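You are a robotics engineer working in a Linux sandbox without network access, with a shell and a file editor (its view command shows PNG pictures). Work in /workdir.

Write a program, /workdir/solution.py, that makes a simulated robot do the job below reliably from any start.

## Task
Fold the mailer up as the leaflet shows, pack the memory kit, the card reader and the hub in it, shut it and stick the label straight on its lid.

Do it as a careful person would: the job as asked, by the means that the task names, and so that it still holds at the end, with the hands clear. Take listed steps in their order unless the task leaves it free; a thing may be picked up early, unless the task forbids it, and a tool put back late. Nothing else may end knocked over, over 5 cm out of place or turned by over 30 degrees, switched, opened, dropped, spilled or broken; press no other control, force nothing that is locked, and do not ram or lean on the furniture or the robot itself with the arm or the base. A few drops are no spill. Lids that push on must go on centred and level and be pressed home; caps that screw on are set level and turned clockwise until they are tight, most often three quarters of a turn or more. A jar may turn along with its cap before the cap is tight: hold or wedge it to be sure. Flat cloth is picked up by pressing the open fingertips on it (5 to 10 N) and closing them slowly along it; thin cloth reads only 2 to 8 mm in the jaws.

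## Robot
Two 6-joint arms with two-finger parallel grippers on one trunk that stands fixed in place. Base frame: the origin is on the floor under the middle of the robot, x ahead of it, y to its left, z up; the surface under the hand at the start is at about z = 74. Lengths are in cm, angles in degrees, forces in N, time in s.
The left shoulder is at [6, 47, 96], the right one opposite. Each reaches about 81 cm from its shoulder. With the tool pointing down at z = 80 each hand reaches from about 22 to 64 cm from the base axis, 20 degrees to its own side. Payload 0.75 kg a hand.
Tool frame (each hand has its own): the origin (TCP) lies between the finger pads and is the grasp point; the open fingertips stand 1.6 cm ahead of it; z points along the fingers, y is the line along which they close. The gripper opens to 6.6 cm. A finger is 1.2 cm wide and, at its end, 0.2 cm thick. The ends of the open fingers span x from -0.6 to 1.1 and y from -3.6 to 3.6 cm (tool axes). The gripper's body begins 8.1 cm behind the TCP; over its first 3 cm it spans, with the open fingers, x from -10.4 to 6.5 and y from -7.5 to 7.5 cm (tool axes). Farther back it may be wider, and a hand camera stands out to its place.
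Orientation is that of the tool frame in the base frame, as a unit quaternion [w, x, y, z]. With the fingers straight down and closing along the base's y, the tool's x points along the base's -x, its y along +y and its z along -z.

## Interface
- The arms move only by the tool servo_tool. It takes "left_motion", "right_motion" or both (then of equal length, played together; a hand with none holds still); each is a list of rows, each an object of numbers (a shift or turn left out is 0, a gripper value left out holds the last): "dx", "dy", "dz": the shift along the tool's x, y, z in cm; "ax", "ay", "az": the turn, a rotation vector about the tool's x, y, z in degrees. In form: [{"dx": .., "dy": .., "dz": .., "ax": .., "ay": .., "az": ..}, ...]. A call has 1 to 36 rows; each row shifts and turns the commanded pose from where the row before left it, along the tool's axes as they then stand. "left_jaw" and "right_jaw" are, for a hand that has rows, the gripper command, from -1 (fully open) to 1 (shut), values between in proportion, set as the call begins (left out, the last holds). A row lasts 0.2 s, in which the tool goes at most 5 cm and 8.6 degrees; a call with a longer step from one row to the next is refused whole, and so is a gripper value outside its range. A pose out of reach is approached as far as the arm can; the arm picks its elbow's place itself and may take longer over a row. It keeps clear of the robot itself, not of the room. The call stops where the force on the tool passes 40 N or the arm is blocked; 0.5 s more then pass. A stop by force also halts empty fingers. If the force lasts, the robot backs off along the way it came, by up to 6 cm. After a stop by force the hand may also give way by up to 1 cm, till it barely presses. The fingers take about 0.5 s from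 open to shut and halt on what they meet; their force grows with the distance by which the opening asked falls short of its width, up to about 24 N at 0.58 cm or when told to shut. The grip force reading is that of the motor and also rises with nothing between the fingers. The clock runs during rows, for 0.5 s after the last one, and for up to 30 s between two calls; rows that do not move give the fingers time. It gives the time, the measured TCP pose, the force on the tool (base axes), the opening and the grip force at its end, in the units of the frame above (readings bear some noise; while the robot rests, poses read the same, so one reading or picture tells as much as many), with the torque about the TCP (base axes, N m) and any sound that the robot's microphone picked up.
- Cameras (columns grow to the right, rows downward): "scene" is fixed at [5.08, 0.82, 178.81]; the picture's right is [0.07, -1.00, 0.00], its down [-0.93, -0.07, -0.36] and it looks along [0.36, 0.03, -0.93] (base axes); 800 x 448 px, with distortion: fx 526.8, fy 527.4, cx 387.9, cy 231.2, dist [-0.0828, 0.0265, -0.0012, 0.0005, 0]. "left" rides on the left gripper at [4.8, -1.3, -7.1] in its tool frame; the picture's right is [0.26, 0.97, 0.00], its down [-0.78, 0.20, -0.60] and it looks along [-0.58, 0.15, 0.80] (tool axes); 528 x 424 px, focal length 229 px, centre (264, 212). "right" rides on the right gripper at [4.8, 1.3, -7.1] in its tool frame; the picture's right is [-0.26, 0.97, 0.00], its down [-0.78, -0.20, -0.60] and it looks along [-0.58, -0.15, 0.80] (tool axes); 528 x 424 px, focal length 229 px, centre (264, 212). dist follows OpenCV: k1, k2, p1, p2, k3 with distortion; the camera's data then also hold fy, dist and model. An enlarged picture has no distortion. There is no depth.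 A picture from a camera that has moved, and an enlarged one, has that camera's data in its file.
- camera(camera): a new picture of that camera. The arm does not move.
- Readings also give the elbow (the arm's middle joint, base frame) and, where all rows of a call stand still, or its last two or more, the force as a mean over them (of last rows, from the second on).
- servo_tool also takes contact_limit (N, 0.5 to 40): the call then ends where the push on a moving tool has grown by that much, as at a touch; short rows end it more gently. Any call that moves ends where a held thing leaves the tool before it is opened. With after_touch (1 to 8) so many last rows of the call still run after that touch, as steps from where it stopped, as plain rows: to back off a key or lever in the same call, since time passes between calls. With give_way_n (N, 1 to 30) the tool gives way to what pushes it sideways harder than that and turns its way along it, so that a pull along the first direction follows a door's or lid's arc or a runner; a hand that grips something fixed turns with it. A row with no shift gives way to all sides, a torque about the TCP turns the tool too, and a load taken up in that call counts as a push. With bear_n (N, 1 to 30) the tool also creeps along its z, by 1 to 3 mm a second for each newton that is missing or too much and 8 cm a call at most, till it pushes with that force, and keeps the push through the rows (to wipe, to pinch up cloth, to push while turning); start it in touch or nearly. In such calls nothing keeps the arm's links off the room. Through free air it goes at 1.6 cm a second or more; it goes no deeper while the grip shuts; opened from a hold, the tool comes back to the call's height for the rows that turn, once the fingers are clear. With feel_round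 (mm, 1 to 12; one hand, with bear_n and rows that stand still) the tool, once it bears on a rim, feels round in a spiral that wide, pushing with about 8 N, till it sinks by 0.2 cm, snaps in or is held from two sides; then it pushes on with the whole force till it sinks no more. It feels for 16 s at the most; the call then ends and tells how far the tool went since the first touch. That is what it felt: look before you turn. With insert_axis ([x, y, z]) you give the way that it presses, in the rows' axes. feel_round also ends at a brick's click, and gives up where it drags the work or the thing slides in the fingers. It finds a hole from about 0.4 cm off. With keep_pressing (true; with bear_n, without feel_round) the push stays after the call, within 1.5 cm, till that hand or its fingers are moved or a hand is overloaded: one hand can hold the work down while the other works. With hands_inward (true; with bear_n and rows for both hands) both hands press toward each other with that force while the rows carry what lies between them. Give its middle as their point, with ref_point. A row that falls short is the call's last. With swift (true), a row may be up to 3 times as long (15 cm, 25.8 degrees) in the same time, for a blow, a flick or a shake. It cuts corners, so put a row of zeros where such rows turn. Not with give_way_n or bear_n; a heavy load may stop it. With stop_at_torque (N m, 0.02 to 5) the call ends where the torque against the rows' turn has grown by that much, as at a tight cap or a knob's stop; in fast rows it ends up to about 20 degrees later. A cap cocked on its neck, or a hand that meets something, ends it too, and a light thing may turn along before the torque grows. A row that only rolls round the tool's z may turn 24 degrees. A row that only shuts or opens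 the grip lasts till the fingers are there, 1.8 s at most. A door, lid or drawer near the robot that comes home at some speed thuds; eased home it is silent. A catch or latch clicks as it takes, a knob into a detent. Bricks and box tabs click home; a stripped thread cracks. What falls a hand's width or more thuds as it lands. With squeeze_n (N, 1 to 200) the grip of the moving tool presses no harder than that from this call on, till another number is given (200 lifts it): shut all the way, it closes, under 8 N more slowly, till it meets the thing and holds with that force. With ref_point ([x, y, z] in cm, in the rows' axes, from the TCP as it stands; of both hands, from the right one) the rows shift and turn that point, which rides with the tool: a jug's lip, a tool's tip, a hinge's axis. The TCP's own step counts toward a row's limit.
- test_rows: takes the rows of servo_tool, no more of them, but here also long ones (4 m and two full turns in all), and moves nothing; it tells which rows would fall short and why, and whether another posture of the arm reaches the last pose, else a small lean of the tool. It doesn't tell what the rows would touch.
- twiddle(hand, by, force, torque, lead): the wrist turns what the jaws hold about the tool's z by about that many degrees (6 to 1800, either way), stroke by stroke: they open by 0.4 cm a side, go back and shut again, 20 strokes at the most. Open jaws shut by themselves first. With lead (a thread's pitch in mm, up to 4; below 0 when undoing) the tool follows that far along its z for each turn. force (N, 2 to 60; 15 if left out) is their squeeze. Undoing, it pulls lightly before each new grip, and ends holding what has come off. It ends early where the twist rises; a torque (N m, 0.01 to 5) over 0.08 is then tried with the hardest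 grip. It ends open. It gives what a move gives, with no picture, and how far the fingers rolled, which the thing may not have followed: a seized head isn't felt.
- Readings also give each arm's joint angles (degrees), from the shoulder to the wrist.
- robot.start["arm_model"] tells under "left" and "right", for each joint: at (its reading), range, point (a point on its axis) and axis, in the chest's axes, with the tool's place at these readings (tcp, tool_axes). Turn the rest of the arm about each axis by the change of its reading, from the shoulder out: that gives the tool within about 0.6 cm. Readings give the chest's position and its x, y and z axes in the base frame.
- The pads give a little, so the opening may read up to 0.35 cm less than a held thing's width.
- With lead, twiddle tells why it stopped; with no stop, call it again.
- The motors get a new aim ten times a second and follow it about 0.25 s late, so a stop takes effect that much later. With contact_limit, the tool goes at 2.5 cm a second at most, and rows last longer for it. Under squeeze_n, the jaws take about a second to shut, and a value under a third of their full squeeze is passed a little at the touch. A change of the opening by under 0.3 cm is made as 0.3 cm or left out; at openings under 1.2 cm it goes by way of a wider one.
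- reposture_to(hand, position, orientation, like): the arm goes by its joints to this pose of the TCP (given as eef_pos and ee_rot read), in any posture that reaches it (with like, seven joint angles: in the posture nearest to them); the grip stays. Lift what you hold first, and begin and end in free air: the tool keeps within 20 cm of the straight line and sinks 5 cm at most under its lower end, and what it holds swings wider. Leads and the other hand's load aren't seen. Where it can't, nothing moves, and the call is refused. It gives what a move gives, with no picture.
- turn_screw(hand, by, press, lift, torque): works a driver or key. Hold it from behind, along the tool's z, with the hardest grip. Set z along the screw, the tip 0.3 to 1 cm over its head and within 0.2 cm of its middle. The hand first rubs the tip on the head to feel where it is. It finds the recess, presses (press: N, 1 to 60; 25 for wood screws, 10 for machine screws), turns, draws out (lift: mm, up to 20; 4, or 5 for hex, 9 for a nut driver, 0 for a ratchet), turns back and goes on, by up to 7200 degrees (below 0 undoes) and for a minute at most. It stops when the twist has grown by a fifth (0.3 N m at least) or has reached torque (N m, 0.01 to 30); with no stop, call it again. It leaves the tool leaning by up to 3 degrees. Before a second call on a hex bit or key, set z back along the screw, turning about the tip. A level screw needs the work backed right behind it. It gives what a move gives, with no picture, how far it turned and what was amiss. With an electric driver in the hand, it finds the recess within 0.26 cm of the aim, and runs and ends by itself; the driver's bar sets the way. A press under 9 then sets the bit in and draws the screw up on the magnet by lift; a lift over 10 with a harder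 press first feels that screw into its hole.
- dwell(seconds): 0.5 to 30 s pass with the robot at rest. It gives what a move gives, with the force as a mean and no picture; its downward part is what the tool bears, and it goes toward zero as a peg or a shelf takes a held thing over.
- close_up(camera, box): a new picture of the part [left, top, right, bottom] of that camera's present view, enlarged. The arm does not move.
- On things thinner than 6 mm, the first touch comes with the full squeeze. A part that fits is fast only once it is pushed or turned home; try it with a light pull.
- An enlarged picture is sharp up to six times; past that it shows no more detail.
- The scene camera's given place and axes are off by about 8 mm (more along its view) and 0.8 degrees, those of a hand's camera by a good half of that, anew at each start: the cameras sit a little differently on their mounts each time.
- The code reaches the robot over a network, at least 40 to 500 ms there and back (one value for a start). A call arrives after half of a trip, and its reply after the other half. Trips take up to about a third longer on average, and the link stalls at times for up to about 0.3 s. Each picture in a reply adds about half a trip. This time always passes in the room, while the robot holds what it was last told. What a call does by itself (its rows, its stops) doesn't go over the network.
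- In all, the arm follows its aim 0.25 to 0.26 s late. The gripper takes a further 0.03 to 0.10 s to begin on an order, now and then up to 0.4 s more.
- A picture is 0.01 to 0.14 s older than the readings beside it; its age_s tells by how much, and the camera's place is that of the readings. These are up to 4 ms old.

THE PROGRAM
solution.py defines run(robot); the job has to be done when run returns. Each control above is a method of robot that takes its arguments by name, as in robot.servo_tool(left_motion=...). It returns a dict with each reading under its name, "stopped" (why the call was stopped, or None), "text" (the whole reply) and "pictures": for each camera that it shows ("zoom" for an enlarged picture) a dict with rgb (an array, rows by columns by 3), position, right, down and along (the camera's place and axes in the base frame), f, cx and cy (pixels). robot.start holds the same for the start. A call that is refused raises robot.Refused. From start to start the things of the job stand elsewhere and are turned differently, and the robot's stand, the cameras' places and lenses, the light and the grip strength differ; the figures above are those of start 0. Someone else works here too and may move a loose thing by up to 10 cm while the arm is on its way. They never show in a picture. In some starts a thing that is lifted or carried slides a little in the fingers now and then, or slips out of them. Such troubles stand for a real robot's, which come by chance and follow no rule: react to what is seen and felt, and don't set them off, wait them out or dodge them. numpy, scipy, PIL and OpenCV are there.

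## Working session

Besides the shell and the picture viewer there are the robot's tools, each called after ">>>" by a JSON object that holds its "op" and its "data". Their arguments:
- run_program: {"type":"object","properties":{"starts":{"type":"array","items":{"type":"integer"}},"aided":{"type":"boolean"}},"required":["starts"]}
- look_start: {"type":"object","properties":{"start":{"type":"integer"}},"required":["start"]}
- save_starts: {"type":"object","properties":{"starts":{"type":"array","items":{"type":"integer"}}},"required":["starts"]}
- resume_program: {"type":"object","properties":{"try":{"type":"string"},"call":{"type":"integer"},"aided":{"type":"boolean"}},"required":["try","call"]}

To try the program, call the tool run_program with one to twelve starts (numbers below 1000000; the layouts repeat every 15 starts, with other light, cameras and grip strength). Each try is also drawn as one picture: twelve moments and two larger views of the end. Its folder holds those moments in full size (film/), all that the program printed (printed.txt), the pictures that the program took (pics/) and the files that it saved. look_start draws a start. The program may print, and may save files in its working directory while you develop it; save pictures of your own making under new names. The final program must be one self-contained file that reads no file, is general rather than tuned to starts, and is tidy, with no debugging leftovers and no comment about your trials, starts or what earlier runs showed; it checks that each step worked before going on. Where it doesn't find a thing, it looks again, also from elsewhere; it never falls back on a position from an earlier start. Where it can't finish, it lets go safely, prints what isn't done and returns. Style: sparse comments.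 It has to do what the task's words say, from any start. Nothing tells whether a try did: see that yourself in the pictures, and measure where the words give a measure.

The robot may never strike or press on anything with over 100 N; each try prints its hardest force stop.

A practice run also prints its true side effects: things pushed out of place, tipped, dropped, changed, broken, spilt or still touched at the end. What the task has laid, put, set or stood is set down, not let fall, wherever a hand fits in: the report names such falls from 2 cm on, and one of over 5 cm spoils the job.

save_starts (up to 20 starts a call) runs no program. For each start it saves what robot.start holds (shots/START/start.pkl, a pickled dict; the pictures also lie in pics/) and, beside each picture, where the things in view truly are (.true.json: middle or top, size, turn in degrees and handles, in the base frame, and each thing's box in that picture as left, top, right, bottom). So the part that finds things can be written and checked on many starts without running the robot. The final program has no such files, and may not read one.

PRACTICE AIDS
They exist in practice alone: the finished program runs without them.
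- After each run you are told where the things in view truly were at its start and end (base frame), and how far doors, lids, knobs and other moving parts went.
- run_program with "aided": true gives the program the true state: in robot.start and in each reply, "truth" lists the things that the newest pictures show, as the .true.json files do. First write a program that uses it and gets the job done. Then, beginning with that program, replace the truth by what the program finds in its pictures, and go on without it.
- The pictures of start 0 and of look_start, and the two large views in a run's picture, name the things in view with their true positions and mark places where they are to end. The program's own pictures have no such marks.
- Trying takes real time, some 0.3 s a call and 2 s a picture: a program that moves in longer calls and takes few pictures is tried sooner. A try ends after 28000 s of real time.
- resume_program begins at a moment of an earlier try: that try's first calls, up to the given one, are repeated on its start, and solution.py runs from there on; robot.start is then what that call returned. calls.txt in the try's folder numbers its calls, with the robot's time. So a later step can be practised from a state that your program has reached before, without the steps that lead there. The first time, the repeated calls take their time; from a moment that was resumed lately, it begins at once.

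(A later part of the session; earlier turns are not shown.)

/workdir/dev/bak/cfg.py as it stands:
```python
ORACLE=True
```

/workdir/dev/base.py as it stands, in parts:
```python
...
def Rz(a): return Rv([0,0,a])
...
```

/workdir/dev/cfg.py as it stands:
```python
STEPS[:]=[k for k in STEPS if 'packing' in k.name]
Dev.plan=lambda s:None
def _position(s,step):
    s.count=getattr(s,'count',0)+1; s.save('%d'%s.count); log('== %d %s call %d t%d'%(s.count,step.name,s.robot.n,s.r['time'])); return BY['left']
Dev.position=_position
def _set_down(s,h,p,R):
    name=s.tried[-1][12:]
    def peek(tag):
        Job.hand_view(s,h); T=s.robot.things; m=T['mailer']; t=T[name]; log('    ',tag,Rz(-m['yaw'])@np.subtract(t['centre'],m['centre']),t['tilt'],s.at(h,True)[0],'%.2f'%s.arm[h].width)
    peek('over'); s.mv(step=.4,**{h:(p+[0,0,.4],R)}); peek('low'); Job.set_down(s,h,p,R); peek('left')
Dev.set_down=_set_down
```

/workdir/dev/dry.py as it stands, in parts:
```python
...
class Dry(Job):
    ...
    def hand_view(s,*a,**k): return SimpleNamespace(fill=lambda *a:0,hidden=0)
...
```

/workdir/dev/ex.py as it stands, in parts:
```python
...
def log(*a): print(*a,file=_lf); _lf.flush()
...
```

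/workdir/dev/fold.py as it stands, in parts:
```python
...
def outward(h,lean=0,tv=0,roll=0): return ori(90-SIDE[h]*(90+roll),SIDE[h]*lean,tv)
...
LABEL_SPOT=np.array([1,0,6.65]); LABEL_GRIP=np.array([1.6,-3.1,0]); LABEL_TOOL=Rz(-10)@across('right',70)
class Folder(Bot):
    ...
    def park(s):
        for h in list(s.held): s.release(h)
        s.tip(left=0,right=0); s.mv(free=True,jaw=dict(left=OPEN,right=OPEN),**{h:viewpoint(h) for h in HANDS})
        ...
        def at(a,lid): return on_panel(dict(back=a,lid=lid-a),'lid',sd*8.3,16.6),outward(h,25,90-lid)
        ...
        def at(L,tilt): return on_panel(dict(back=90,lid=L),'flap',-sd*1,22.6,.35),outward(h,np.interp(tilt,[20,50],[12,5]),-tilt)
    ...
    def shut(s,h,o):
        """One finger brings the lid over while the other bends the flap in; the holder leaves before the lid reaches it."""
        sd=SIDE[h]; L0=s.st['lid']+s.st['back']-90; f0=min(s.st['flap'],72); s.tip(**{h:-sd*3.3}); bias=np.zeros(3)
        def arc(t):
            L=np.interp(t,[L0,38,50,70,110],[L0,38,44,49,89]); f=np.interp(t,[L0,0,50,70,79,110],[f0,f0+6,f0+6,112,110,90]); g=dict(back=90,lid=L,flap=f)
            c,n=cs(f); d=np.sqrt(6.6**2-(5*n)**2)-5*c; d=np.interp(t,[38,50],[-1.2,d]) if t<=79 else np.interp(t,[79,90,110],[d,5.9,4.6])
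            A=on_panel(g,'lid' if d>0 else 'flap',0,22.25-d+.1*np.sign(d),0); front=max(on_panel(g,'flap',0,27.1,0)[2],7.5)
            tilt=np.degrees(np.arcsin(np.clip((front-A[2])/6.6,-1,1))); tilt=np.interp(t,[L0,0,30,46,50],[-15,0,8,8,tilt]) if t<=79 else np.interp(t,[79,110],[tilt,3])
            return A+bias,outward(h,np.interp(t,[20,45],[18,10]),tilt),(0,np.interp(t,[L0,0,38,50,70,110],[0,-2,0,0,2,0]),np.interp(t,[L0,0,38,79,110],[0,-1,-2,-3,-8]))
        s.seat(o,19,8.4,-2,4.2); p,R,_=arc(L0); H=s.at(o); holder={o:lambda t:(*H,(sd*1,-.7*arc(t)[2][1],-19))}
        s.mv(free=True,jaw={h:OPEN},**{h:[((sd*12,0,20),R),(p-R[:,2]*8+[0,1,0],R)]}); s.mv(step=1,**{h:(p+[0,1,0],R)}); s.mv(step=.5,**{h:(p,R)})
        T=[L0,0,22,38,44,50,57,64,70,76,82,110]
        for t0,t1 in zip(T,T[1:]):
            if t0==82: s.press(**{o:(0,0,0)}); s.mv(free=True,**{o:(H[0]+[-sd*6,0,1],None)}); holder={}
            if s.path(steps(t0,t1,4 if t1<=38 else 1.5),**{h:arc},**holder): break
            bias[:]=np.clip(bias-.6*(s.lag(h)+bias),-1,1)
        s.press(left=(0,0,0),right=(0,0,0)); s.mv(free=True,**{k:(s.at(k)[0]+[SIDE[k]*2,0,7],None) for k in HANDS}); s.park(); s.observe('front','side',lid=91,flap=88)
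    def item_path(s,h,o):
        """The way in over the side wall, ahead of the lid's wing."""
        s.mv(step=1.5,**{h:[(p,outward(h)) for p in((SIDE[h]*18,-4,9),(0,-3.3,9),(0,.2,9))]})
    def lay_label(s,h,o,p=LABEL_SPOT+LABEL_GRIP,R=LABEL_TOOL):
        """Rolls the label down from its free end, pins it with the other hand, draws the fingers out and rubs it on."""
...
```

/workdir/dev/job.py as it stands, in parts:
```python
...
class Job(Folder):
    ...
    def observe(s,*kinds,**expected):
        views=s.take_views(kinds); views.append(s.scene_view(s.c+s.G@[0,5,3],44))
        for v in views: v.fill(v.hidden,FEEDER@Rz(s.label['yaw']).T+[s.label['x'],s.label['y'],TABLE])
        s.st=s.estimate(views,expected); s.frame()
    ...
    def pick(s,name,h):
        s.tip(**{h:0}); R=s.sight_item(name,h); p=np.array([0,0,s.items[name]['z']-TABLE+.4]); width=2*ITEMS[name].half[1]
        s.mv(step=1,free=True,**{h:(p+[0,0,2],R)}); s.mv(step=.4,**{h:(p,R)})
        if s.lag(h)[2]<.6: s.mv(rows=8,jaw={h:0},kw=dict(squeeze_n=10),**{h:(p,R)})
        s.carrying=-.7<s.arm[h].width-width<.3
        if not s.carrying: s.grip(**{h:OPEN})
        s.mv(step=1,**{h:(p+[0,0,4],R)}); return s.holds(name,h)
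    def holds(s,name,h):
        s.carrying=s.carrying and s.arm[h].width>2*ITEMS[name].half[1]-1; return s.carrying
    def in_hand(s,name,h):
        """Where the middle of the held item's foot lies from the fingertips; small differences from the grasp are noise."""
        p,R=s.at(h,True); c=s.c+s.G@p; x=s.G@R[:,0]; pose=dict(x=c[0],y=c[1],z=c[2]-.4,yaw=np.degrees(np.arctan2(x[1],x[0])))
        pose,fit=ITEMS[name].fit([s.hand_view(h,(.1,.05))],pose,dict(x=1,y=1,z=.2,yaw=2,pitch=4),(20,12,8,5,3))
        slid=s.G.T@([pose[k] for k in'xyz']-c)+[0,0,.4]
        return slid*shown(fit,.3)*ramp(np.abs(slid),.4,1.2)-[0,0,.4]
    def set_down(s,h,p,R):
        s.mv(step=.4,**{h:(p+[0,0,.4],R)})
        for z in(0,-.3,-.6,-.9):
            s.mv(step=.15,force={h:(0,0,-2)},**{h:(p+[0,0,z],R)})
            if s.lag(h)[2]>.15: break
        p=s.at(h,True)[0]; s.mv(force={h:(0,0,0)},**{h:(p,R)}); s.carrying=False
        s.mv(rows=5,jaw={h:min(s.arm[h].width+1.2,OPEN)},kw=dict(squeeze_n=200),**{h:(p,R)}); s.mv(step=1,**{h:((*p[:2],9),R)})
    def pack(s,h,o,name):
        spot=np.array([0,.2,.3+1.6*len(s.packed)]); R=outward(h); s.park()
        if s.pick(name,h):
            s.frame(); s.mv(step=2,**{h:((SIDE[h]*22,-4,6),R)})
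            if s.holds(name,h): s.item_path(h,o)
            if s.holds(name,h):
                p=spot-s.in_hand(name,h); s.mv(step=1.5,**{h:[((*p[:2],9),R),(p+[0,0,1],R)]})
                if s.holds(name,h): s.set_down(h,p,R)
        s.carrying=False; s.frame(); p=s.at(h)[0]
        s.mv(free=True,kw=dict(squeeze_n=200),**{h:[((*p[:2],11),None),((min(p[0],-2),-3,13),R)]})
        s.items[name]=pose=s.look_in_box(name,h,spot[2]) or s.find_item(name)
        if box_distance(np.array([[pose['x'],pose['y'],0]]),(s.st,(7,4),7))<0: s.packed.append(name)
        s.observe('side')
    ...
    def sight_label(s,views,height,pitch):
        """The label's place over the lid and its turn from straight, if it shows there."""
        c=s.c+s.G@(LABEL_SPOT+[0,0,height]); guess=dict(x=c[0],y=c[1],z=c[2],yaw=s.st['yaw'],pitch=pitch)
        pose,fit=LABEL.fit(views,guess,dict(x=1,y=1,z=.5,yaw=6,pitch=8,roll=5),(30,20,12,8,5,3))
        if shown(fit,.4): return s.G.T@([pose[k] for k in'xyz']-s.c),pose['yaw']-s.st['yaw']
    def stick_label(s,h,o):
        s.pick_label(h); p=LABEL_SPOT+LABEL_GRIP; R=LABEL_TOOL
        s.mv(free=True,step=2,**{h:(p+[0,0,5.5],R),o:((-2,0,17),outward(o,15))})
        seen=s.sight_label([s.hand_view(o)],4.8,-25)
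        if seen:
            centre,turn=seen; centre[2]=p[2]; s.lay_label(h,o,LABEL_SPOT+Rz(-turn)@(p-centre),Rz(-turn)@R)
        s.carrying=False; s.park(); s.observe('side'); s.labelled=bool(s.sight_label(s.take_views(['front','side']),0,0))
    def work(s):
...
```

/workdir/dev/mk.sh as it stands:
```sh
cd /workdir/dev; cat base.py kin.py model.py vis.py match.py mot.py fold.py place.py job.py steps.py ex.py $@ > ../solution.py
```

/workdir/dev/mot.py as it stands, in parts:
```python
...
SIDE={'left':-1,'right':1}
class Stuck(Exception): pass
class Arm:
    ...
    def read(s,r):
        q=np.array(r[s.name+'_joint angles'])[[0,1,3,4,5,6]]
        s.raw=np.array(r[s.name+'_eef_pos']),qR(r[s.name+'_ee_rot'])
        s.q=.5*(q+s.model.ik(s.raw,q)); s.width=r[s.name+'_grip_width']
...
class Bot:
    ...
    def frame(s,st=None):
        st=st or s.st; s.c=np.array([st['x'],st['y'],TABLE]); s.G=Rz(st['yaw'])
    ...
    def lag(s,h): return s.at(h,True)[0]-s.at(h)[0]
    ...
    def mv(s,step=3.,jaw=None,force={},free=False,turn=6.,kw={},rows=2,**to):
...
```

>>> {"op": "run_program", "data": {"starts": [31,33,36,38,39,41,42,44], "aided": true}}

```text
start 31: the program ran to its end; ended at 175 s after 145 calls; force stops 0; side effects: none; picture: runs/080_start31/film.png
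truly, at the start (base frame, cm): mailer middle [36.8, 7.6, 74.1], turned -113.0 degrees; memory kit middle [42.0, 39.2, 75.2], turned 92.0 degrees; mailer inside top [37.2, 7.4, 74.3], turned -113.0 degrees; card reader middle [49.6, 39.4, 75.2], turned 92.0 degrees; hub middle [57.2, 39.7, 75.2], turned 92.0 degrees; label middle [43.1, -29.7, 81.5], turned -119.0 degrees; mailer left inner wall middle [44.4, 25.8, 74.1], turned to 0.0 degrees (shut 90.0, open 0.0); order tray middle [49.6, 39.4, 74.4], turned 92.0 degrees; mailer left front ear middle [33.4, 21.4, 74.1], turned to -0.0 degrees (shut 90.0, open 0.0); mailer left wall top middle [43.1, 22.5, 74.1], turned to 0.0 degrees (shut 90.0, open 0.0); mailer right front ear middle [24.5, 0.4, 74.1], turned to -0.0 degrees (shut 90.0, open 0.0); mailer left outer wall middle [41.7, 19.2, 74.1], turned to -0.0 degrees (shut 90.0, open 0.0); mailer right outer wall middle [31.9, -4.0, 74.1], turned to -0.0 degrees (shut 90.0, open 0.0); mailer right wall top middle [30.5, -7.3, 74.1], turned to 0.0 degrees (shut 90.0, open 0.0); mailer right inner wall middle [29.1, -10.6, 74.1], turned to 0.0 degrees (shut 90.0, open 0.0); mailer front wall middle [28.8, 10.9, 74.1], turned to 0.0 degrees (shut 90.0, open 0.0)
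truly, at the end (base frame, cm): mailer middle [36.8, 7.6, 74.1], turned -113.0 degrees; memory kit middle [37.4, 7.9, 75.1], turned 67.0 degrees; card reader middle [37.2, 8.1, 76.7], turned 67.0 degrees; hub middle [37.8, 8.3, 78.3], turned 67.0 degrees; label middle [43.1, -29.7, 81.5], turned -119.0 degrees; mailer right wall top middle [30.5, -7.3, 74.2], turned to -0.0 degrees (shut 90.0, open 0.0); mailer right inner wall middle [29.2, -10.6, 74.2], turned to -0.0 degrees (shut 90.0, open 0.0); mailer left wall top middle [43.1, 22.5, 74.2], turned to 0.0 degrees (shut 90.0, open 0.0); mailer left inner wall middle [44.5, 25.7, 74.2], turned to 0.0 degrees (shut 90.0, open 0.0); mailer right outer wall middle [31.9, -4.0, 74.2], turned to 0.0 degrees (shut 90.0, open 0.0); mailer left outer wall middle [41.7, 19.2, 74.2], turned to 0.0 degrees (shut 90.0, open 0.0); mailer right front ear middle [24.6, 0.4, 74.2], turned to 0.0 degrees (shut 90.0, open 0.0); mailer left front ear middle [33.4, 21.4, 74.2], turned to 0.0 degrees (shut 90.0, open 0.0); mailer right back ear middle [40.3, -6.2, 74.2], turned to 0.0 degrees (shut 90.0, open 0.0); mailer left back ear middle [49.1, 14.8, 74.2], turned to 0.0 degrees (shut 90.0, open 0.0); order tray middle [49.6, 39.4, 74.4], turned 92.0 degrees
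truly, parts that move: mailer left inner wall turns from 90 (shut) to 0 (open) degrees: 0 at the start, 0 to 0 on the way, 0 at the end; mailer left front ear turns from 90 (shut) to 0 (open) degrees: -0 at the start, -0 to -0 on the way, 0 at the end; mailer left wall top turns from 90 (shut) to 0 (open) degrees: 0 at the start, 0 to 0 on the way, 0 at the end; mailer right front ear turns from 90 (shut) to 0 (open) degrees: -0 at the start, -0 to -0 on the way, 0 at the end; mailer left outer wall turns from 90 (shut) to 0 (open) degrees: -0 at the start, -0 to -0 on the way, 0 at the end; mailer right outer wall turns from 90 (shut) to 0 (open) degrees: -0 at the start, -0 to -0 on the way, 0 at the end; mailer right wall top turns from 90 (shut) to 0 (open) degrees: 0 at the start, 0 to 0 on the way, -0 at the end; mailer right inner wall turns from 90 (shut) to 0 (open) degrees: 0 at the start, 0 to 0 on the way, -0 at the end

start 33: the program ran to its end; ended at 178 s after 135 calls; force stops 0; side effects: none; picture: runs/080_start33/film.png
truly, at the start (base frame, cm): mailer middle [35.4, 11.3, 74.1], turned -87.0 degrees; memory kit middle [45.4, 42.0, 75.2], turned 82.0 degrees; mailer inside top [35.8, 11.4, 74.3], turned -87.0 degrees; card reader middle [52.9, 40.9, 75.2], turned 82.0 degrees; hub middle [60.5, 39.9, 75.2], turned 82.0 degrees; label middle [32.9, -32.3, 81.5], turned -95.0 degrees; mailer right front ear middle [27.4, -0.4, 74.1], turned to -0.0 degrees (shut 90.0, open 0.0); mailer right outer wall middle [35.9, -1.2, 74.1], turned to -0.0 degrees (shut 90.0, open 0.0); mailer right wall top middle [36.1, -4.8, 74.1], turned to 0.0 degrees (shut 90.0, open 0.0); mailer front wall middle [26.7, 10.9, 74.1],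 turned to 0.0 degrees (shut 90.0, open 0.0); mailer right inner wall middle [36.3, -8.4, 74.1], turned to 0.0 degrees (shut 90.0, open 0.0); mailer right back ear middle [44.4, 0.4, 74.1], turned to 0.0 degrees (shut 90.0, open 0.0); mailer left inner wall middle [34.5, 31.0, 74.1], turned to 0.0 degrees (shut 90.0, open 0.0); mailer back wall middle [44.0, 11.7, 74.1], turned to -0.0 degrees (shut 90.0, open 0.0); order tray middle [52.9, 40.9, 74.4], turned 82.0 degrees; mailer left wall top middle [34.6, 27.5, 74.1], turned to 0.0 degrees (shut 90.0, open 0.0)
truly, at the end (base frame, cm): mailer middle [35.4, 11.3, 74.1], turned -87.0 degrees; memory kit middle [36.3, 11.8, 75.1], turned 93.0 degrees; card reader middle [35.4, 12.3, 76.7], turned 92.0 degrees; hub middle [35.5, 11.9, 78.3], turned 93.0 degrees; label middle [32.9, -32.3, 81.5], turned -95.0 degrees; mailer right wall top middle [36.1, -4.8, 74.2], turned to -0.0 degrees (shut 90.0, open 0.0); mailer right inner wall middle [36.3, -8.4, 74.2], turned to -0.0 degrees (shut 90.0, open 0.0); mailer left wall top middle [34.6, 27.5, 74.2], turned to -0.0 degrees (shut 90.0, open 0.0); mailer left inner wall middle [34.5, 31.0, 74.2], turned to -0.0 degrees (shut 90.0, open 0.0); mailer right outer wall middle [35.9, -1.2, 74.2], turned to 0.0 degrees (shut 90.0, open 0.0); mailer left outer wall middle [34.8, 23.9, 74.2], turned to 0.0 degrees (shut 90.0, open 0.0); mailer right front ear middle [27.4, -0.4, 74.2], turned to 0.0 degrees (shut 90.0, open 0.0); mailer left front ear middle [26.3, 22.3, 74.2], turned to 0.0 degrees (shut 90.0, open 0.0); mailer right back ear middle [44.4, 0.4, 74.2], turned to 0.0 degrees (shut 90.0, open 0.0); mailer left back ear middle [43.3, 23.1, 74.2], turned to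 0.0 degrees (shut 90.0, open 0.0); mailer front wall middle [26.7, 10.9, 74.2], turned to 0.0 degrees (shut 90.0, open 0.0)
truly, parts that move: mailer right front ear turns from 90 (shut) to 0 (open) degrees: -0 at the start, -0 to -0 on the way, 0 at the end; mailer right outer wall turns from 90 (shut) to 0 (open) degrees: -0 at the start, -0 to -0 on the way, 0 at the end; mailer right wall top turns from 90 (shut) to 0 (open) degrees: 0 at the start, 0 to 0 on the way, -0 at the end; mailer front wall turns from 90 (shut) to 0 (open) degrees: 0 at the start, 0 to 0 on the way, 0 at the end; mailer right inner wall turns from 90 (shut) to 0 (open) degrees: 0 at the start, 0 to 0 on the way, -0 at the end; mailer right back ear turns from 90 (shut) to 0 (open) degrees: 0 at the start, 0 to 0 on the way, 0 at the end; mailer left inner wall turns from 90 (shut) to 0 (open) degrees: 0 at the start, 0 to 0 on the way, -0 at the end; mailer back wall turns from 90 (shut) to 0 (open) degrees: -0 at the start, -0 to -0 on the way, 0 at the end

start 36: the program ran to its end; ended at 190 s after 134 calls; force stops 0; side effects: none; picture: runs/080_start36/film.png
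truly, at the start (base frame, cm): mailer middle [32.5, 14.2, 74.1], turned -88.0 degrees; memory kit middle [53.7, 45.1, 75.2], turned -117.0 degrees; mailer inside top [32.9, 14.2, 74.3], turned -88.0 degrees; card reader middle [47.0, 48.5, 75.2], turned -117.0 degrees; hub middle [40.2, 52.0, 75.2], turned -117.0 degrees; label middle [34.1, -28.1, 81.5], turned -103.0 degrees; mailer right front ear middle [24.5, 2.5, 74.1], turned to -0.0 degrees (shut 90.0, open 0.0); mailer right outer wall middle [33.0, 1.6, 74.1], turned to -0.0 degrees (shut 90.0, open 0.0); mailer right wall top middle [33.2, -2.0, 74.1], turned to 0.0 degrees (shut 90.0, open 0.0); mailer right inner wall middle [33.3, -5.5, 74.1], turned to 0.0 degrees (shut 90.0, open 0.0); mailer right back ear middle [41.5, 3.2, 74.1], turned to 0.0 degrees (shut 90.0, open 0.0); mailer front wall middle [23.9, 13.8, 74.1], turned to 0.0 degrees (shut 90.0, open 0.0); mailer left inner wall middle [31.7, 33.9, 74.1], turned to 0.0 degrees (shut 90.0, open 0.0); mailer left wall top middle [31.9, 30.4, 74.1], turned to 0.0 degrees (shut 90.0, open 0.0); order tray middle [47.0, 48.5, 74.4], turned -117.0 degrees; mailer back wall middle [41.2, 14.5, 74.1], turned to -0.0 degrees (shut 90.0, open 0.0)
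truly, at the end (base frame, cm): mailer middle [32.5, 14.2, 74.1], turned -88.0 degrees; memory kit middle [32.8, 14.7, 75.1], turned -88.0 degrees; card reader middle [32.9, 14.9, 76.7], turned -88.0 degrees; hub middle [32.8, 14.9, 78.3], turned -88.0 degrees; label middle [34.1, -28.1, 81.5], turned -103.0 degrees; mailer right wall top middle [33.2, -2.0, 74.1], turned to -0.0 degrees (shut 90.0, open 0.0); mailer right inner wall middle [33.3, -5.5, 74.1], turned to -0.0 degrees (shut 90.0, open 0.0); mailer left wall top middle [31.9, 30.4, 74.2], turned to -0.0 degrees (shut 90.0, open 0.0); mailer left inner wall middle [31.7, 33.9, 74.1], turned to -0.0 degrees (shut 90.0, open 0.0); mailer right outer wall middle [33.0, 1.6, 74.1], turned to 0.0 degrees (shut 90.0, open 0.0); mailer left outer wall middle [32.0, 26.8, 74.1], turned to 0.0 degrees (shut 90.0, open 0.0); mailer right front ear middle [24.5, 2.5, 74.2], turned to 0.0 degrees (shut 90.0, open 0.0); mailer left front ear middle [23.6, 25.2, 74.2], turned to 0.0 degrees (shut 90.0, open 0.0); mailer right back ear middle [41.5, 3.2, 74.2], turned to 0.0 degrees (shut 90.0, open 0.0); mailer left back ear middle [40.6, 25.9, 74.2], turned to 0.0 degrees (shut 90.0, open 0.0); mailer front wall middle [23.9, 13.8, 74.2], turned to 0.0 degrees (shut 90.0, open 0.0)
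truly, parts that move: mailer right front ear turns from 90 (shut) to 0 (open) degrees: -0 at the start, -0 to -0 on the way, 0 at the end; mailer right outer wall turns from 90 (shut) to 0 (open) degrees: -0 at the start, -0 to -0 on the way, 0 at the end; mailer right wall top turns from 90 (shut) to 0 (open) degrees: 0 at the start, 0 to 0 on the way, -0 at the end; mailer right inner wall turns from 90 (shut) to 0 (open) degrees: 0 at the start, 0 to 0 on the way, -0 at the end; mailer right back ear turns from 90 (shut) to 0 (open) degrees: 0 at the start, 0 to 0 on the way, 0 at the end; mailer front wall turns from 90 (shut) to 0 (open) degrees: 0 at the start, 0 to 0 on the way, 0 at the end; mailer left inner wall turns from 90 (shut) to 0 (open) degrees: 0 at the start, 0 to 0 on the way, -0 at the end; mailer left wall top turns from 90 (shut) to 0 (open) degrees: 0 at the start, 0 to 0 on the way, -0 at the end

start 38: the program ran to its end; ended at 457 s after 197 calls; force stops 0; side effects: post memory was dropped, not set down; post reader was dropped, not set down; post hub was dropped, not set down; memory kit was let fall 17 cm into its place; card reader was let fall 10 cm into its place; hub was let fall 13 cm into its place; picture: runs/080_start38/film.png
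truly, at the start (base frame, cm): mailer middle [37.3, -8.7, 74.1], turned -109.0 degrees; memory kit middle [52.2, 21.3, 75.2], turned 172.0 degrees; mailer inside top [37.7, -8.9, 74.3], turned -109.0 degrees; card reader middle [53.2, 28.8, 75.2], turned 172.0 degrees; hub middle [54.2, 36.3, 75.2], turned 172.0 degrees; label middle [42.3, -41.3, 81.5], turned -69.0 degrees; mailer front wall middle [29.1, -6.0, 74.1], turned to 0.0 degrees (shut 90.0, open 0.0); mailer right outer wall middle [33.3, -20.7, 74.1], turned to -0.0 degrees (shut 90.0, open 0.0); mailer right front ear middle [25.6, -16.8, 74.1], turned to -0.0 degrees (shut 90.0, open 0.0); mailer right wall top middle [32.1, -24.1, 74.1], turned to 0.0 degrees (shut 90.0, open 0.0); mailer back wall middle [45.5, -11.5, 74.1], turned to -0.0 degrees (shut 90.0, open 0.0); mailer right back ear middle [41.7, -22.2, 74.1], turned to 0.0 degrees (shut 90.0, open 0.0); mailer right inner wall middle [31.0, -27.4, 74.1], turned to 0.0 degrees (shut 90.0, open 0.0); mailer left front ear middle [32.8, 4.8, 74.1], turned to -0.0 degrees (shut 90.0, open 0.0); mailer left outer wall middle [41.3, 3.2, 74.1], turned to -0.0 degrees (shut 90.0, open 0.0); mailer left back ear middle [49.0, -0.6, 74.1], turned to 0.0 degrees (shut 90.0, open 0.0)
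truly, at the end (base frame, cm): mailer middle [37.3, -8.7, 74.1], turned -109.0 degrees; memory kit middle [35.8, -5.2, 75.1], turned 71.0 degrees; mailer inside top [37.7, -8.9, 74.3], turned -109.0 degrees; card reader middle [35.3, -4.0, 76.7], turned 71.0 degrees; hub middle [35.5, -4.4, 78.3], turned 70.0 degrees; label middle [42.3, -41.3, 81.5], turned -69.0 degrees; mailer right wall top middle [32.1, -24.1, 74.2], turned to -0.0 degrees (shut 90.0, open 0.0); mailer right inner wall middle [31.0, -27.4, 74.2], turned to -0.0 degrees (shut 90.0, open 0.0); mailer right outer wall middle [33.3, -20.7, 74.2], turned to 0.1 degrees (shut 90.0, open 0.0); mailer right front ear middle [25.6, -16.8, 74.2], turned to 0.0 degrees (shut 90.0, open 0.0); mailer right back ear middle [41.7, -22.2, 74.2], turned to 0.0 degrees (shut 90.0, open 0.0); mailer left front ear middle [32.9, 4.8, 74.2], turned to 0.1 degrees (shut 90.0, open 0.0); mailer left outer wall middle [41.3, 3.2, 74.2], turned to 0.0 degrees (shut 90.0, open 0.0); mailer left wall top middle [42.5, 6.6, 74.2], turned to -0.0 degrees (shut 90.0, open 0.0); mailer left inner wall middle [43.6, 10.0, 74.2], turned to -0.0 degrees (shut 90.0, open 0.0); mailer front wall middle [29.1, -6.0, 74.2], turned to 0.2 degrees (shut 90.0, open 0.0)
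truly, parts that move: mailer front wall turns from 90 (shut) to 0 (open) degrees: 0 at the start, 0 to 0.2 on the way, 0.2 at the end; mailer right outer wall turns from 90 (shut) to 0 (open) degrees: -0 at the start, -0 to 0.1 on the way, 0.1 at the end; mailer right front ear turns from 90 (shut) to 0 (open) degrees: -0 at the start, -0 to -0 on the way, 0 at the end; mailer right wall top turns from 90 (shut) to 0 (open) degrees: 0 at the start, 0 to 0 on the way, -0 at the end; mailer back wall turns from 90 (shut) to 0 (open) degrees: -0 at the start, -0 to -0 on the way, 0 at the end; mailer right back ear turns from 90 (shut) to 0 (open) degrees: 0 at the start, 0 to 0 on the way, 0 at the end; mailer right inner wall turns from 90 (shut) to 0 (open) degrees: 0 at the start, 0 to 0 on the way, -0 at the end; mailer left front ear turns from 90 (shut) to 0 (open) degrees: -0 at the start, -0 to 0.1 on the way, 0.1 at the end

start 39: the program ran to its end; ended at 205 s after 134 calls; force stops 0; side effects: none; picture: runs/080_start39/film.png
truly, at the start (base frame, cm): mailer middle [37.5, 1.9, 74.1], turned -61.0 degrees; memory kit middle [53.1, 40.0, 75.2], turned -151.0 degrees; mailer inside top [37.9, 2.1, 74.3], turned -61.0 degrees; card reader middle [49.4, 46.7, 75.2], turned -151.0 degrees; hub middle [45.7, 53.3, 75.2], turned -151.0 degrees; label middle [40.6, -34.0, 81.5], turned -92.0 degrees; mailer front wall middle [30.0, -2.3, 74.1], turned to 0.0 degrees (shut 90.0, open 0.0); mailer left front ear middle [24.6, 7.8, 74.1], turned to -0.0 degrees (shut 90.0, open 0.0); mailer left outer wall middle [31.5, 12.9, 74.1], turned to -0.0 degrees (shut 90.0, open 0.0); mailer right front ear middle [35.6, -12.2, 74.1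], turned to -0.0 degrees (shut 90.0, open 0.0); mailer left wall top middle [29.7, 16.1, 74.1], turned to 0.0 degrees (shut 90.0, open 0.0); mailer back wall middle [45.1, 6.1, 74.1], turned to -0.0 degrees (shut 90.0, open 0.0); mailer right outer wall middle [43.6, -9.1, 74.1], turned to -0.0 degrees (shut 90.0, open 0.0); mailer left inner wall middle [28.0, 19.2, 74.1], turned to 0.0 degrees (shut 90.0, open 0.0); mailer left back ear middle [39.5, 16.0, 74.1], turned to 0.0 degrees (shut 90.0, open 0.0); order tray middle [49.4, 46.7, 74.4], turned -151.0 degrees
truly, at the end (base frame, cm): mailer middle [37.6, 1.8, 74.1], turned -61.0 degrees; memory kit middle [38.0, 2.3, 75.1], turned 119.0 degrees; card reader middle [38.3, 1.9, 76.7], turned 119.0 degrees; hub middle [37.9, 2.4, 78.3], turned 119.0 degrees; label middle [40.6, -34.0, 81.5], turned -92.0 degrees; mailer right wall top middle [45.4, -12.3, 74.2], turned to -0.0 degrees (shut 90.0, open 0.0); mailer right inner wall middle [47.1, -15.4, 74.2], turned to -0.0 degrees (shut 90.0, open 0.0); mailer left wall top middle [29.8, 16.0, 74.2], turned to -0.0 degrees (shut 90.0, open 0.0); mailer left inner wall middle [28.1, 19.1, 74.2], turned to -0.0 degrees (shut 90.0, open 0.0); mailer right outer wall middle [43.7, -9.2, 74.2], turned to 0.0 degrees (shut 90.0, open 0.0); mailer left outer wall middle [31.5, 12.9, 74.2], turned to 0.0 degrees (shut 90.0, open 0.0); mailer right front ear middle [35.6, -12.2, 74.2], turned to 0.0 degrees (shut 90.0, open 0.0); mailer left front ear middle [24.6, 7.7, 74.2], turned to 0.0 degrees (shut 90.0, open 0.0); mailer right back ear middle [50.5, -4.0, 74.2], turned to 0.0 degrees (shut 90.0, open 0.0); mailer left back ear middle [39.5, 15.9, 74.2], turned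 to 0.0 degrees (shut 90.0, open 0.0); label feeder middle [44.9, -34.1, 77.7], turned -92.0 degrees
truly, parts that move: mailer front wall turns from 90 (shut) to 0 (open) degrees: 0 at the start, 0 to 0 on the way, 0 at the end; mailer left front ear turns from 90 (shut) to 0 (open) degrees: -0 at the start, -0 to -0 on the way, 0 at the end; mailer left outer wall turns from 90 (shut) to 0 (open) degrees: -0 at the start, -0 to -0 on the way, 0 at the end; mailer right front ear turns from 90 (shut) to 0 (open) degrees: -0 at the start, -0 to -0 on the way, 0 at the end; mailer left wall top turns from 90 (shut) to 0 (open) degrees: 0 at the start, 0 to 0 on the way, -0 at the end; mailer back wall turns from 90 (shut) to 0 (open) degrees: -0 at the start, -0 to -0 on the way, -0 at the end; mailer right outer wall turns from 90 (shut) to 0 (open) degrees: -0 at the start, -0 to -0 on the way, 0 at the end; mailer left inner wall turns from 90 (shut) to 0 (open) degrees: 0 at the start, 0 to 0 on the way, -0 at the end

start 41: the program ran to its end; ended at 216 s after 137 calls; force stops 0; side effects: none; picture: runs/080_start41/film.png
truly, at the start (base frame, cm): mailer middle [38.1, -1.3, 74.1], turned -87.0 degrees; memory kit middle [49.5, 37.5, 75.2], turned 132.0 degrees; mailer inside top [38.5, -1.3, 74.3], turned -87.0 degrees; card reader middle [55.2, 42.5, 75.2], turned 132.0 degrees; hub middle [60.9, 47.5, 75.2], turned 132.0 degrees; label middle [47.0, -33.7, 81.5], turned -108.0 degrees; mailer front wall middle [29.5, -1.7, 74.1], turned to 0.0 degrees (shut 90.0, open 0.0); mailer right front ear middle [30.2, -13.1, 74.1], turned to -0.0 degrees (shut 90.0, open 0.0); mailer right outer wall middle [38.7, -13.9, 74.1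], turned to -0.0 degrees (shut 90.0, open 0.0); order tray middle [55.2, 42.5, 74.4], turned 132.0 degrees; mailer right wall top middle [38.9, -17.5, 74.1], turned to 0.0 degrees (shut 90.0, open 0.0); mailer back wall middle [46.8, -0.9, 74.1], turned to -0.0 degrees (shut 90.0, open 0.0); mailer right back ear middle [47.2, -12.3, 74.1], turned to 0.0 degrees (shut 90.0, open 0.0); mailer right inner wall middle [39.1, -21.0, 74.1], turned to 0.0 degrees (shut 90.0, open 0.0); mailer left front ear middle [29.1, 9.6, 74.1], turned to -0.0 degrees (shut 90.0, open 0.0); mailer left outer wall middle [37.5, 11.3, 74.1], turned to -0.0 degrees (shut 90.0, open 0.0)
truly, at the end (base frame, cm): mailer middle [38.1, -1.3, 74.1], turned -87.0 degrees; memory kit middle [38.4, -1.5, 75.1], turned 93.0 degrees; card reader middle [39.0, -1.5, 76.7], turned 93.0 degrees; hub middle [38.6, -1.1, 78.3], turned 93.0 degrees; label middle [47.0, -33.7, 81.5], turned -108.0 degrees; mailer right wall top middle [38.9, -17.5, 74.2], turned to -0.0 degrees (shut 90.0, open 0.0); mailer right inner wall middle [39.1, -21.0, 74.2], turned to -0.0 degrees (shut 90.0, open 0.0); mailer left wall top middle [37.4, 14.8, 74.2], turned to -0.0 degrees (shut 90.0, open 0.0); mailer left inner wall middle [37.2, 18.3, 74.2], turned to -0.0 degrees (shut 90.0, open 0.0); mailer right outer wall middle [38.8, -13.9, 74.2], turned to 0.0 degrees (shut 90.0, open 0.0); mailer left outer wall middle [37.5, 11.2, 74.2], turned to 0.0 degrees (shut 90.0, open 0.0); mailer right front ear middle [30.2, -13.1, 74.2], turned to 0.0 degrees (shut 90.0, open 0.0); mailer left front ear middle [29.1, 9.6, 74.2], turned to 0.0 degrees (shut 90.0, open 0.0); mailer right back ear middle [47.2, -12.3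, 74.2], turned to 0.0 degrees (shut 90.0, open 0.0); mailer left back ear middle [46.1, 10.4, 74.2], turned to 0.0 degrees (shut 90.0, open 0.0); mailer front wall middle [29.5, -1.8, 74.2], turned to 0.0 degrees (shut 90.0, open 0.0)
truly, parts that move: mailer front wall turns from 90 (shut) to 0 (open) degrees: 0 at the start, 0 to 0 on the way, 0 at the end; mailer right front ear turns from 90 (shut) to 0 (open) degrees: -0 at the start, -0 to -0 on the way, 0 at the end; mailer right outer wall turns from 90 (shut) to 0 (open) degrees: -0 at the start, -0 to -0 on the way, 0 at the end; mailer right wall top turns from 90 (shut) to 0 (open) degrees: 0 at the start, 0 to 0 on the way, -0 at the end; mailer back wall turns from 90 (shut) to 0 (open) degrees: -0 at the start, -0 to -0 on the way, -0 at the end; mailer right back ear turns from 90 (shut) to 0 (open) degrees: 0 at the start, 0 to 0 on the way, 0 at the end; mailer right inner wall turns from 90 (shut) to 0 (open) degrees: 0 at the start, 0 to 0 on the way, -0 at the end; mailer left front ear turns from 90 (shut) to 0 (open) degrees: -0 at the start, -0 to -0 on the way, 0 at the end

start 42: the program ran to its end; ended at 182 s after 134 calls; force stops 0; side effects: none; picture: runs/080_start42/film.png
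truly, at the start (base frame, cm): mailer middle [38.7, 5.8, 74.1], turned -56.0 degrees; memory kit middle [45.8, 43.3, 75.2], turned -101.0 degrees; mailer inside top [39.1, 6.0, 74.3], turned -56.0 degrees; card reader middle [38.3, 44.7, 75.2], turned -101.0 degrees; hub middle [30.9, 46.2, 75.2], turned -101.0 degrees; label middle [45.8, -33.6, 81.5], turned -78.0 degrees; mailer front wall middle [31.6, 1.0, 74.1], turned to 0.0 degrees (shut 90.0, open 0.0); mailer right front ear middle [38.1, -8.4, 74.1], turned to -0.0 degrees (shut 90.0, open 0.0); mailer left front ear middle [25.3, 10.4, 74.1], turned to -0.0 degrees (shut 90.0, open 0.0); mailer right outer wall middle [45.8, -4.6, 74.1], turned to -0.0 degrees (shut 90.0, open 0.0); order tray middle [38.3, 44.7, 74.4], turned -101.0 degrees; mailer left outer wall middle [31.6, 16.2, 74.1], turned to -0.0 degrees (shut 90.0, open 0.0); mailer right wall top middle [47.9, -7.6, 74.1], turned to 0.0 degrees (shut 90.0, open 0.0); mailer left wall top middle [29.6, 19.2, 74.1], turned to 0.0 degrees (shut 90.0, open 0.0); mailer back wall middle [45.9, 10.7, 74.1], turned to -0.0 degrees (shut 90.0, open 0.0); mailer right inner wall middle [49.8, -10.5, 74.1], turned to 0.0 degrees (shut 90.0, open 0.0)
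truly, at the end (base frame, cm): mailer middle [38.7, 5.8, 74.1], turned -56.0 degrees; memory kit middle [39.1, 6.1, 75.1], turned -56.0 degrees; mailer inside top [39.1, 6.0, 74.3], turned -56.0 degrees; card reader middle [39.7, 6.1, 76.7], turned -56.0 degrees; hub middle [38.9, 6.5, 78.3], turned -55.0 degrees; label middle [45.8, -33.6, 81.5], turned -78.0 degrees; mailer right wall top middle [47.8, -7.5, 74.2], turned to -0.0 degrees (shut 90.0, open 0.0); mailer right inner wall middle [49.8, -10.5, 74.1], turned to -0.0 degrees (shut 90.0, open 0.0); mailer left wall top middle [29.6, 19.2, 74.2], turned to -0.0 degrees (shut 90.0, open 0.0); mailer left inner wall middle [27.6, 22.1, 74.2], turned to -0.0 degrees (shut 90.0, open 0.0); mailer right outer wall middle [45.8, -4.6, 74.2], turned to 0.0 degrees (shut 90.0, open 0.0); mailer left outer wall middle [31.6, 16.2, 74.2], turned to 0.0 degrees (shut 90.0, open 0.0); mailer right front ear middle [38.1, -8.4, 74.2], turned to 0.0 degrees (shut 90.0, open 0.0); mailer left front ear middle [25.3, 10.4, 74.2], turned to 0.0 degrees (shut 90.0, open 0.0); mailer right back ear middle [52.2, 1.2, 74.2], turned to 0.0 degrees (shut 90.0, open 0.0); mailer left back ear middle [39.3, 20.0, 74.2], turned to 0.0 degrees (shut 90.0, open 0.0)
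truly, parts that move: mailer front wall turns from 90 (shut) to 0 (open) degrees: 0 at the start, 0 to 0 on the way, 0 at the end; mailer right front ear turns from 90 (shut) to 0 (open) degrees: -0 at the start, -0 to -0 on the way, 0 at the end; mailer left front ear turns from 90 (shut) to 0 (open) degrees: -0 at the start, -0 to -0 on the way, 0 at the end; mailer right outer wall turns from 90 (shut) to 0 (open) degrees: -0 at the start, -0 to -0 on the way, 0 at the end; mailer left outer wall turns from 90 (shut) to 0 (open) degrees: -0 at the start, -0 to -0 on the way, 0 at the end; mailer right wall top turns from 90 (shut) to 0 (open) degrees: 0 at the start, 0 to 0 on the way, -0 at the end; mailer left wall top turns from 90 (shut) to 0 (open) degrees: 0 at the start, 0 to 0 on the way, -0 at the end; mailer back wall turns from 90 (shut) to 0 (open) degrees: -0 at the start, -0 to -0 on the way, -0 at the end

start 44: the program ran to its end; ended at 188 s after 136 calls; force stops 0; side effects: none; picture: runs/080_start44/film.png
truly, at the start (base frame, cm): mailer middle [33.7, -0.5, 74.1], turned -118.0 degrees; memory kit middle [39.8, 47.2, 75.2], turned 44.0 degrees; mailer inside top [34.1, -0.7, 74.3], turned -118.0 degrees; card reader middle [45.1, 41.7, 75.2], turned 44.0 degrees; hub middle [50.3, 36.2, 75.2], turned 44.0 degrees; label middle [43.1, -30.4, 81.5], turned -96.0 degrees; mailer back wall middle [41.4, -4.5, 74.1], turned to -0.0 degrees (shut 90.0, open 0.0); mailer right outer wall middle [27.9, -11.7, 74.1], turned to -0.0 degrees (shut 90.0, open 0.0); mailer right back ear middle [36.0, -14.5, 74.1], turned to 0.0 degrees (shut 90.0, open 0.0); mailer front wall middle [26.1, 3.5, 74.1], turned to 0.0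 degrees (shut 90.0, open 0.0); mailer right wall top middle [26.2, -14.9, 74.1], turned to 0.0 degrees (shut 90.0, open 0.0); mailer right front ear middle [20.9, -6.7, 74.1], turned to -0.0 degrees (shut 90.0, open 0.0); mailer lid middle [48.9, -8.4, 74.1], turned to -0.0 degrees (shut 90.0, open 0.0); mailer left back ear middle [46.5, 5.6, 74.1], turned to 0.0 degrees (shut 90.0, open 0.0); mailer left outer wall middle [39.5, 10.7, 74.1], turned to -0.0 degrees (shut 90.0, open 0.0); order tray middle [45.1, 41.7, 74.4], turned 44.0 degrees
truly, at the end (base frame, cm): mailer middle [33.7, -0.5, 74.1], turned -118.0 degrees; memory kit middle [34.0, 0.1, 75.1], turned -117.0 degrees; mailer inside top [34.1, -0.7, 74.3], turned -118.0 degrees; card reader middle [34.9, -0.5, 76.7], turned -117.0 degrees; hub middle [34.3, -0.7, 78.3], turned -117.0 degrees; label middle [43.1, -30.4, 81.5], turned -96.0 degrees; mailer left wall top middle [41.2, 13.8, 74.2], turned to -0.0 degrees (shut 90.0, open 0.0); mailer right wall top middle [26.2, -14.9, 74.2], turned to -0.0 degrees (shut 90.0, open 0.0); mailer left inner wall middle [42.8, 17.0, 74.2], turned to -0.0 degrees (shut 90.0, open 0.0); mailer right inner wall middle [24.6, -18.0, 74.2], turned to -0.0 degrees (shut 90.0, open 0.0); mailer left outer wall middle [39.5, 10.7, 74.2], turned to 0.0 degrees (shut 90.0, open 0.0); mailer right outer wall middle [27.9, -11.7, 74.2], turned to 0.0 degrees (shut 90.0, open 0.0); mailer left front ear middle [31.4, 13.5, 74.2], turned to 0.0 degrees (shut 90.0, open 0.0); mailer right front ear middle [20.9, -6.7, 74.2], turned to 0.0 degrees (shut 90.0, open 0.0); mailer left back ear middle [46.5, 5.6, 74.2], turned to 0.0 degrees (shut 90.0, open 0.0); mailer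 right back ear middle [36.0, -14.5, 74.2], turned to 0.0 degrees (shut 90.0, open 0.0)
truly, parts that move: mailer back wall turns from 90 (shut) to 0 (open) degrees: -0 at the start, -0 to -0 on the way, 0 at the end; mailer right outer wall turns from 90 (shut) to 0 (open) degrees: -0 at the start, -0 to -0 on the way, 0 at the end; mailer right back ear turns from 90 (shut) to 0 (open) degrees: 0 at the start, 0 to 0 on the way, 0 at the end; mailer front wall turns from 90 (shut) to 0 (open) degrees: 0 at the start, 0 to 0 on the way, 0 at the end; mailer right wall top turns from 90 (shut) to 0 (open) degrees: 0 at the start, 0 to 0 on the way, -0 at the end; mailer right front ear turns from 90 (shut) to 0 (open) degrees: -0 at the start, -0 to -0 on the way, 0 at the end; mailer lid turns from 90 (shut) to 0 (open) degrees: -0 at the start, -0 to -0 on the way, -0 at the end; mailer left back ear turns from 90 (shut) to 0 (open) degrees: 0 at the start, 0 to 0 on the way, 0 at the end
```

```bash
cd /workdir/dev; for d in ../runs/080*; do echo $(basename $d); grep -E "^ +(over|low|left) " $d/log.txt | sed -E 's/ +/ /g' | awk '{printf "%s ", $0; if(NR%3==0) print ""}' | sed -E 's/\[ ?([-0-9.]+) +([-0-9.]+) +([-0-9.]+) ?\] ([0-9]+) \[ ?([-0-9.]+) +([-0-9.]+) +([-0-9.]+) ?\] [0-9.]+/(\1 \2|\5 \6 \7)/g'; grep -E '!!|STUCK|ERROR' $d/log.txt | head -4 | cut -c1-150; done
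```

```text
080_start31
 over (-0.21 0.24|-0.4 0.35 1.83)  low (-0.21 0.24|-0.44 0.27 1.11)  left (-0.56 0.3|-0.78 0.53 8.94) 
 over (-0.52 0.21|-0.04 0.19 3.3)  low (-0.52 0.21|-0.04 0.23 2.74)  left (-0.62 0.17|-0.35 0.08 8.76) 
 over (-0.55 0.53|-0.33 0.47 5.02)  low (-0.55 0.53|-0.32 0.51 4.43)  left (-1.04 0.65|-0.78 0.67 8.9) 
080_start33
 over (0.03 0.5|-0.23 0.7 1.84)  low (0.03 0.5|-0.23 0.71 1.14)  left (-0.55 0.93|-0.5 1.44 8.98) 
 over (-0.69 0.14|-0.04 0.36 3.56)  low (-0.79 0.14|-0.15 0.29 2.78)  left (-1. 0.05|-0.18 0.49 9.07) 
 over (-0.49 0.13|-0.14 0.38 5.11)  low (-0.49 0.23|-0.15 0.39 4.44)  left (-0.59 0.13|-0.24 0.66 9.02) 
080_start36
 over (-0.39 0.21|-0.11 0.43 1.6)  low (-0.39 0.21|-0.15 0.39 0.97)  left (-0.59 0.32|-0.14 0.66 8.84) 
 over (-0.49 0.32|-0.18 0.46 3.22)  low (-0.59 0.32|-0.27 0.41 2.59)  left (-0.69 0.32|-0.32 0.86 8.83) 
 over (-0.59 0.22|-0.17 0.35 4.92)  low (-0.59 0.22|-0.2 0.34 4.19)  left (-0.69 0.32|-0.4 0.76 8.8) 
080_start38
 over (-1.1 -1.12|-1.37 -0.85 10.52)  low (-0.28 -0.1|-0.6 0.19 15.98)  left (-2.82 -2.56|-2.79 -1.52 16.23) 
 over (-1.6 -1.5|-1.86 -1.22 11.44)  low (-1.38 -1.22|-1.69 -0.95 10.9)  left (-3.79 -3.42|-3.75 -2.66 12.13) 
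 over (-1.88 -1.6|-2. -1.32 12.02)  low (-1.13 -0.71|-1.28 -0.45 15.57)  left (-3.48 -3.1|-2.77 -1.83 16.1) 
  !! 61 set_down left hand out of reach, approached as far as the arm can: row 25 (row 25: joint 2 at its end (1 is at the shoulder); short by 0.3 cm 
  !! 64 set_down heard: thud
  !! 183 set_down left hand out of reach, approached as far as the arm can: row 10 (row 10: the arm is stretched; short by 0.7 cm and 1.0 degrees)
080_start39
 over (0.02 0.45|0.02 0.48 1.69)  low (0.02 0.45|-0. 0.47 1.11)  left (-0.24 0.59|-0.03 0.77 8.65) 
 over (0.02 0.45|0.11 0.51 3.26)  low (0.11 0.4|0.18 0.55 2.72)  left (0.16 0.71|0.18 0.96 8.66) 
 over (-0.2 0.46|-0.02 0.48 4.82)  low (-0.25 0.37|-0.08 0.48 4.18)  left (-0.38 0.55|-0.25 0.76 8.59) 
080_start41
 over (0.32 0.38|-0.19 0.25 1.53)  low (0.42 0.38|-0.15 0.28 1.1)  left (0.12 0.29|-0.32 0.28 8.68) 
 over (0.25 0.99|-0.09 0.83 3.4)  low (0.25 0.89|-0.12 0.81 2.82)  left (0.14 0.79|-0.31 0.87 8.45) 
 over (-0.07 0.5|-0.01 0.39 4.9)  low (-0.07 0.5|-0. 0.4 4.37)  left (-0.17 0.51|-0.2 0.4 8.54) 
080_start42
 over (0.2 0.47|-0.12 0.51 1.68)  low (0.2 0.47|-0.11 0.52 1.14)  left (-0.16 0.47|-0.11 0.64 8.69) 
 over (0.11 0.53|0.11 0.56 3.42)  low (0.11 0.53|0.1 0.61 2.79)  left (0.25 0.91|0.18 1.01 8.63) 
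 over (-0.39 0.5|-0.01 0.57 4.82)  low (-0.25 0.53|0.06 0.58 4.46)  left (-0.47 0.56|-0.04 0.79 8.86) 
080_start44
 over (-0.49 -0.15|-0.29 0.32 1.5)  low (-0.49 -0.15|-0.3 0.31 0.95)  left (-0.62 -0.11|-0.72 0.45 8.39) 
 over (-0.36 0.26|-0.26 0.71 3.54)  low (-0.45 0.21|-0.3 0.65 2.71)  left (-0.73 0.74|-0.76 1.03 8.76) 
 over (-0.31 -0.05|0.02 0.45 4.93)  low (-0.44 -0.23|-0.15 0.23 3.97)  left (-0.11 0.62|-0.11 0.84 8.56) 
```

```bash
cd /workdir/dev; python - <<'E'
s=open('job.py').read()
a=s.index("    def pack(s,h,o,name):"); b=s.index("        s.carrying=False; s.frame(); p=s.at(h)[0]")
s=s[:a]+'''    def lower_in(s,name,h,spot):
        """Lowers the held item to just over its spot in the box; where it meets something, it is lifted and sighted anew."""
        R=outward(h)
        for _ in range(3):
            p=spot-s.in_hand(name,h); above=(*p[:2],9),R; s.mv(step=1.5,**{h:[above,(p+[0,0,1],R)]})
            if not s.holds(name,h): return
            if s.lag(h)[2]<.8: return s.set_down(h,p,R)
            s.mv(step=1.5,**{h:above})
        s.put_back(h); raise Stuck(f'the {name} does not go into the box')
    def put_back(s,h):
        R=outward(h); s.mv(step=1.5,**{h:[((0,-3.3,9),R),((SIDE[h]*20,-4,9),R)]}); s.set_down(h,np.array([SIDE[h]*20,-4,.4]),R)
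    def pack(s,h,o,name):
        spot=np.array([.35,0,.3+1.6*len(s.packed)]); R=outward(h); s.park()
        if s.pick(name,h):
            s.frame(); s.mv(step=2,**{h:((SIDE[h]*22,-4,6),R)})
            if s.holds(name,h): s.item_path(h,o)
            if s.holds(name,h): s.lower_in(name,h,spot)
'''+s[b:]
s=s.replace("""        seen=s.sight_label([s.hand_view(o)],4.8,-25)
        if seen:
            centre,turn=seen; centre[2]=p[2]; s.lay_label(h,o,LABEL_SPOT+Rz(-turn)@(p-centre),Rz(-turn)@R)
        s.carrying=False; s.park(); s.observe('side'); s.labelled""","""        centre,turn=s.sight_label([s.hand_view(o)],4.8,-25) or (LABEL_SPOT,0)
        s.lay_label(h,o,LABEL_SPOT+Rz(-turn)@((p-centre)*[1,1,0]),Rz(-turn)@R)
        s.observe('side'); s.labelled""")
open('job.py','w').write(s)
s=open('fold.py').read()
s=s.replace("""sd=SIDE[h]; L0=s.st['lid']+s.st['back']-90; f0=min(s.st['flap'],72)""","""sd=SIDE[h]; L0=min(s.st['lid']+s.st['back']-90,30); f0=min(s.st['flap'],72)""")
s=s.replace("L=np.interp(t,[L0,38,50,70,110],[L0,38,44,49,89]); f=np.interp(t,[L0,0,","L=np.interp(t,[L0,38,50,70,110],[L0,38,44,49,89]); f=np.interp(t,[-40,0,")
s=s.replace("tilt=np.interp(t,[L0,0,30,46,50]","tilt=np.interp(t,[-40,0,30,46,50]").replace("(0,np.interp(t,[L0,0,38,50,70,110],[0,-2,0,0,2,0]),np.interp(t,[L0,0,38,79,110]","(0,np.interp(t,[-40,0,38,50,70,110],[0,-2,0,0,2,0]),np.interp(t,[-40,0,38,79,110]")
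s=s.replace("T=[L0,0,22,38,44,50,57,64,70,76,82,110]","T=[L0]+[t for t in(0,22,38,44,50,57,64,70,76,82,110) if t>L0]")
open('fold.py','w').write(s)
E
echo "ORACLE=False" > cfg.py; sh mk.sh cfg.py; python dry.py 3 | sed -E 's/card[lr] [0-9.]+//g; s/[a-z_]+:[0-9]+ +; //g'; cat > s.sh <<'E'
# s.sh run: step sequences and endings
for d in $(ls -d /workdir/runs/$1*); do echo "$(basename $d | cut -c10-): $(grep -E '^==' $d/log.txt | sed -E 's/== [0-9]+ \[([0-9]+)\].*/\1/' | tr '\n' ' ') $(grep -E 'DONE|STUCK|ERROR' $d/log.txt | cut -c1-80)"; done
E
```

```text
Traceback (most recent call last):
  File "/workdir/dev/dry.py", line 45, in <module>
    j=Dry(SimpleNamespace(start=ST)); j.L=LAY[k]; j.out={}; j.rows=0; j.moves=''; m=pose(LAY[k]['mailer']); m.pop('z'); j.st.update(m); j.work()
                                                                                                                                        ~~~~~~^^
  File "job", line 210, in work
  File "job", line 218, in carry_on
Stuck: packing the memory kit did not work
```

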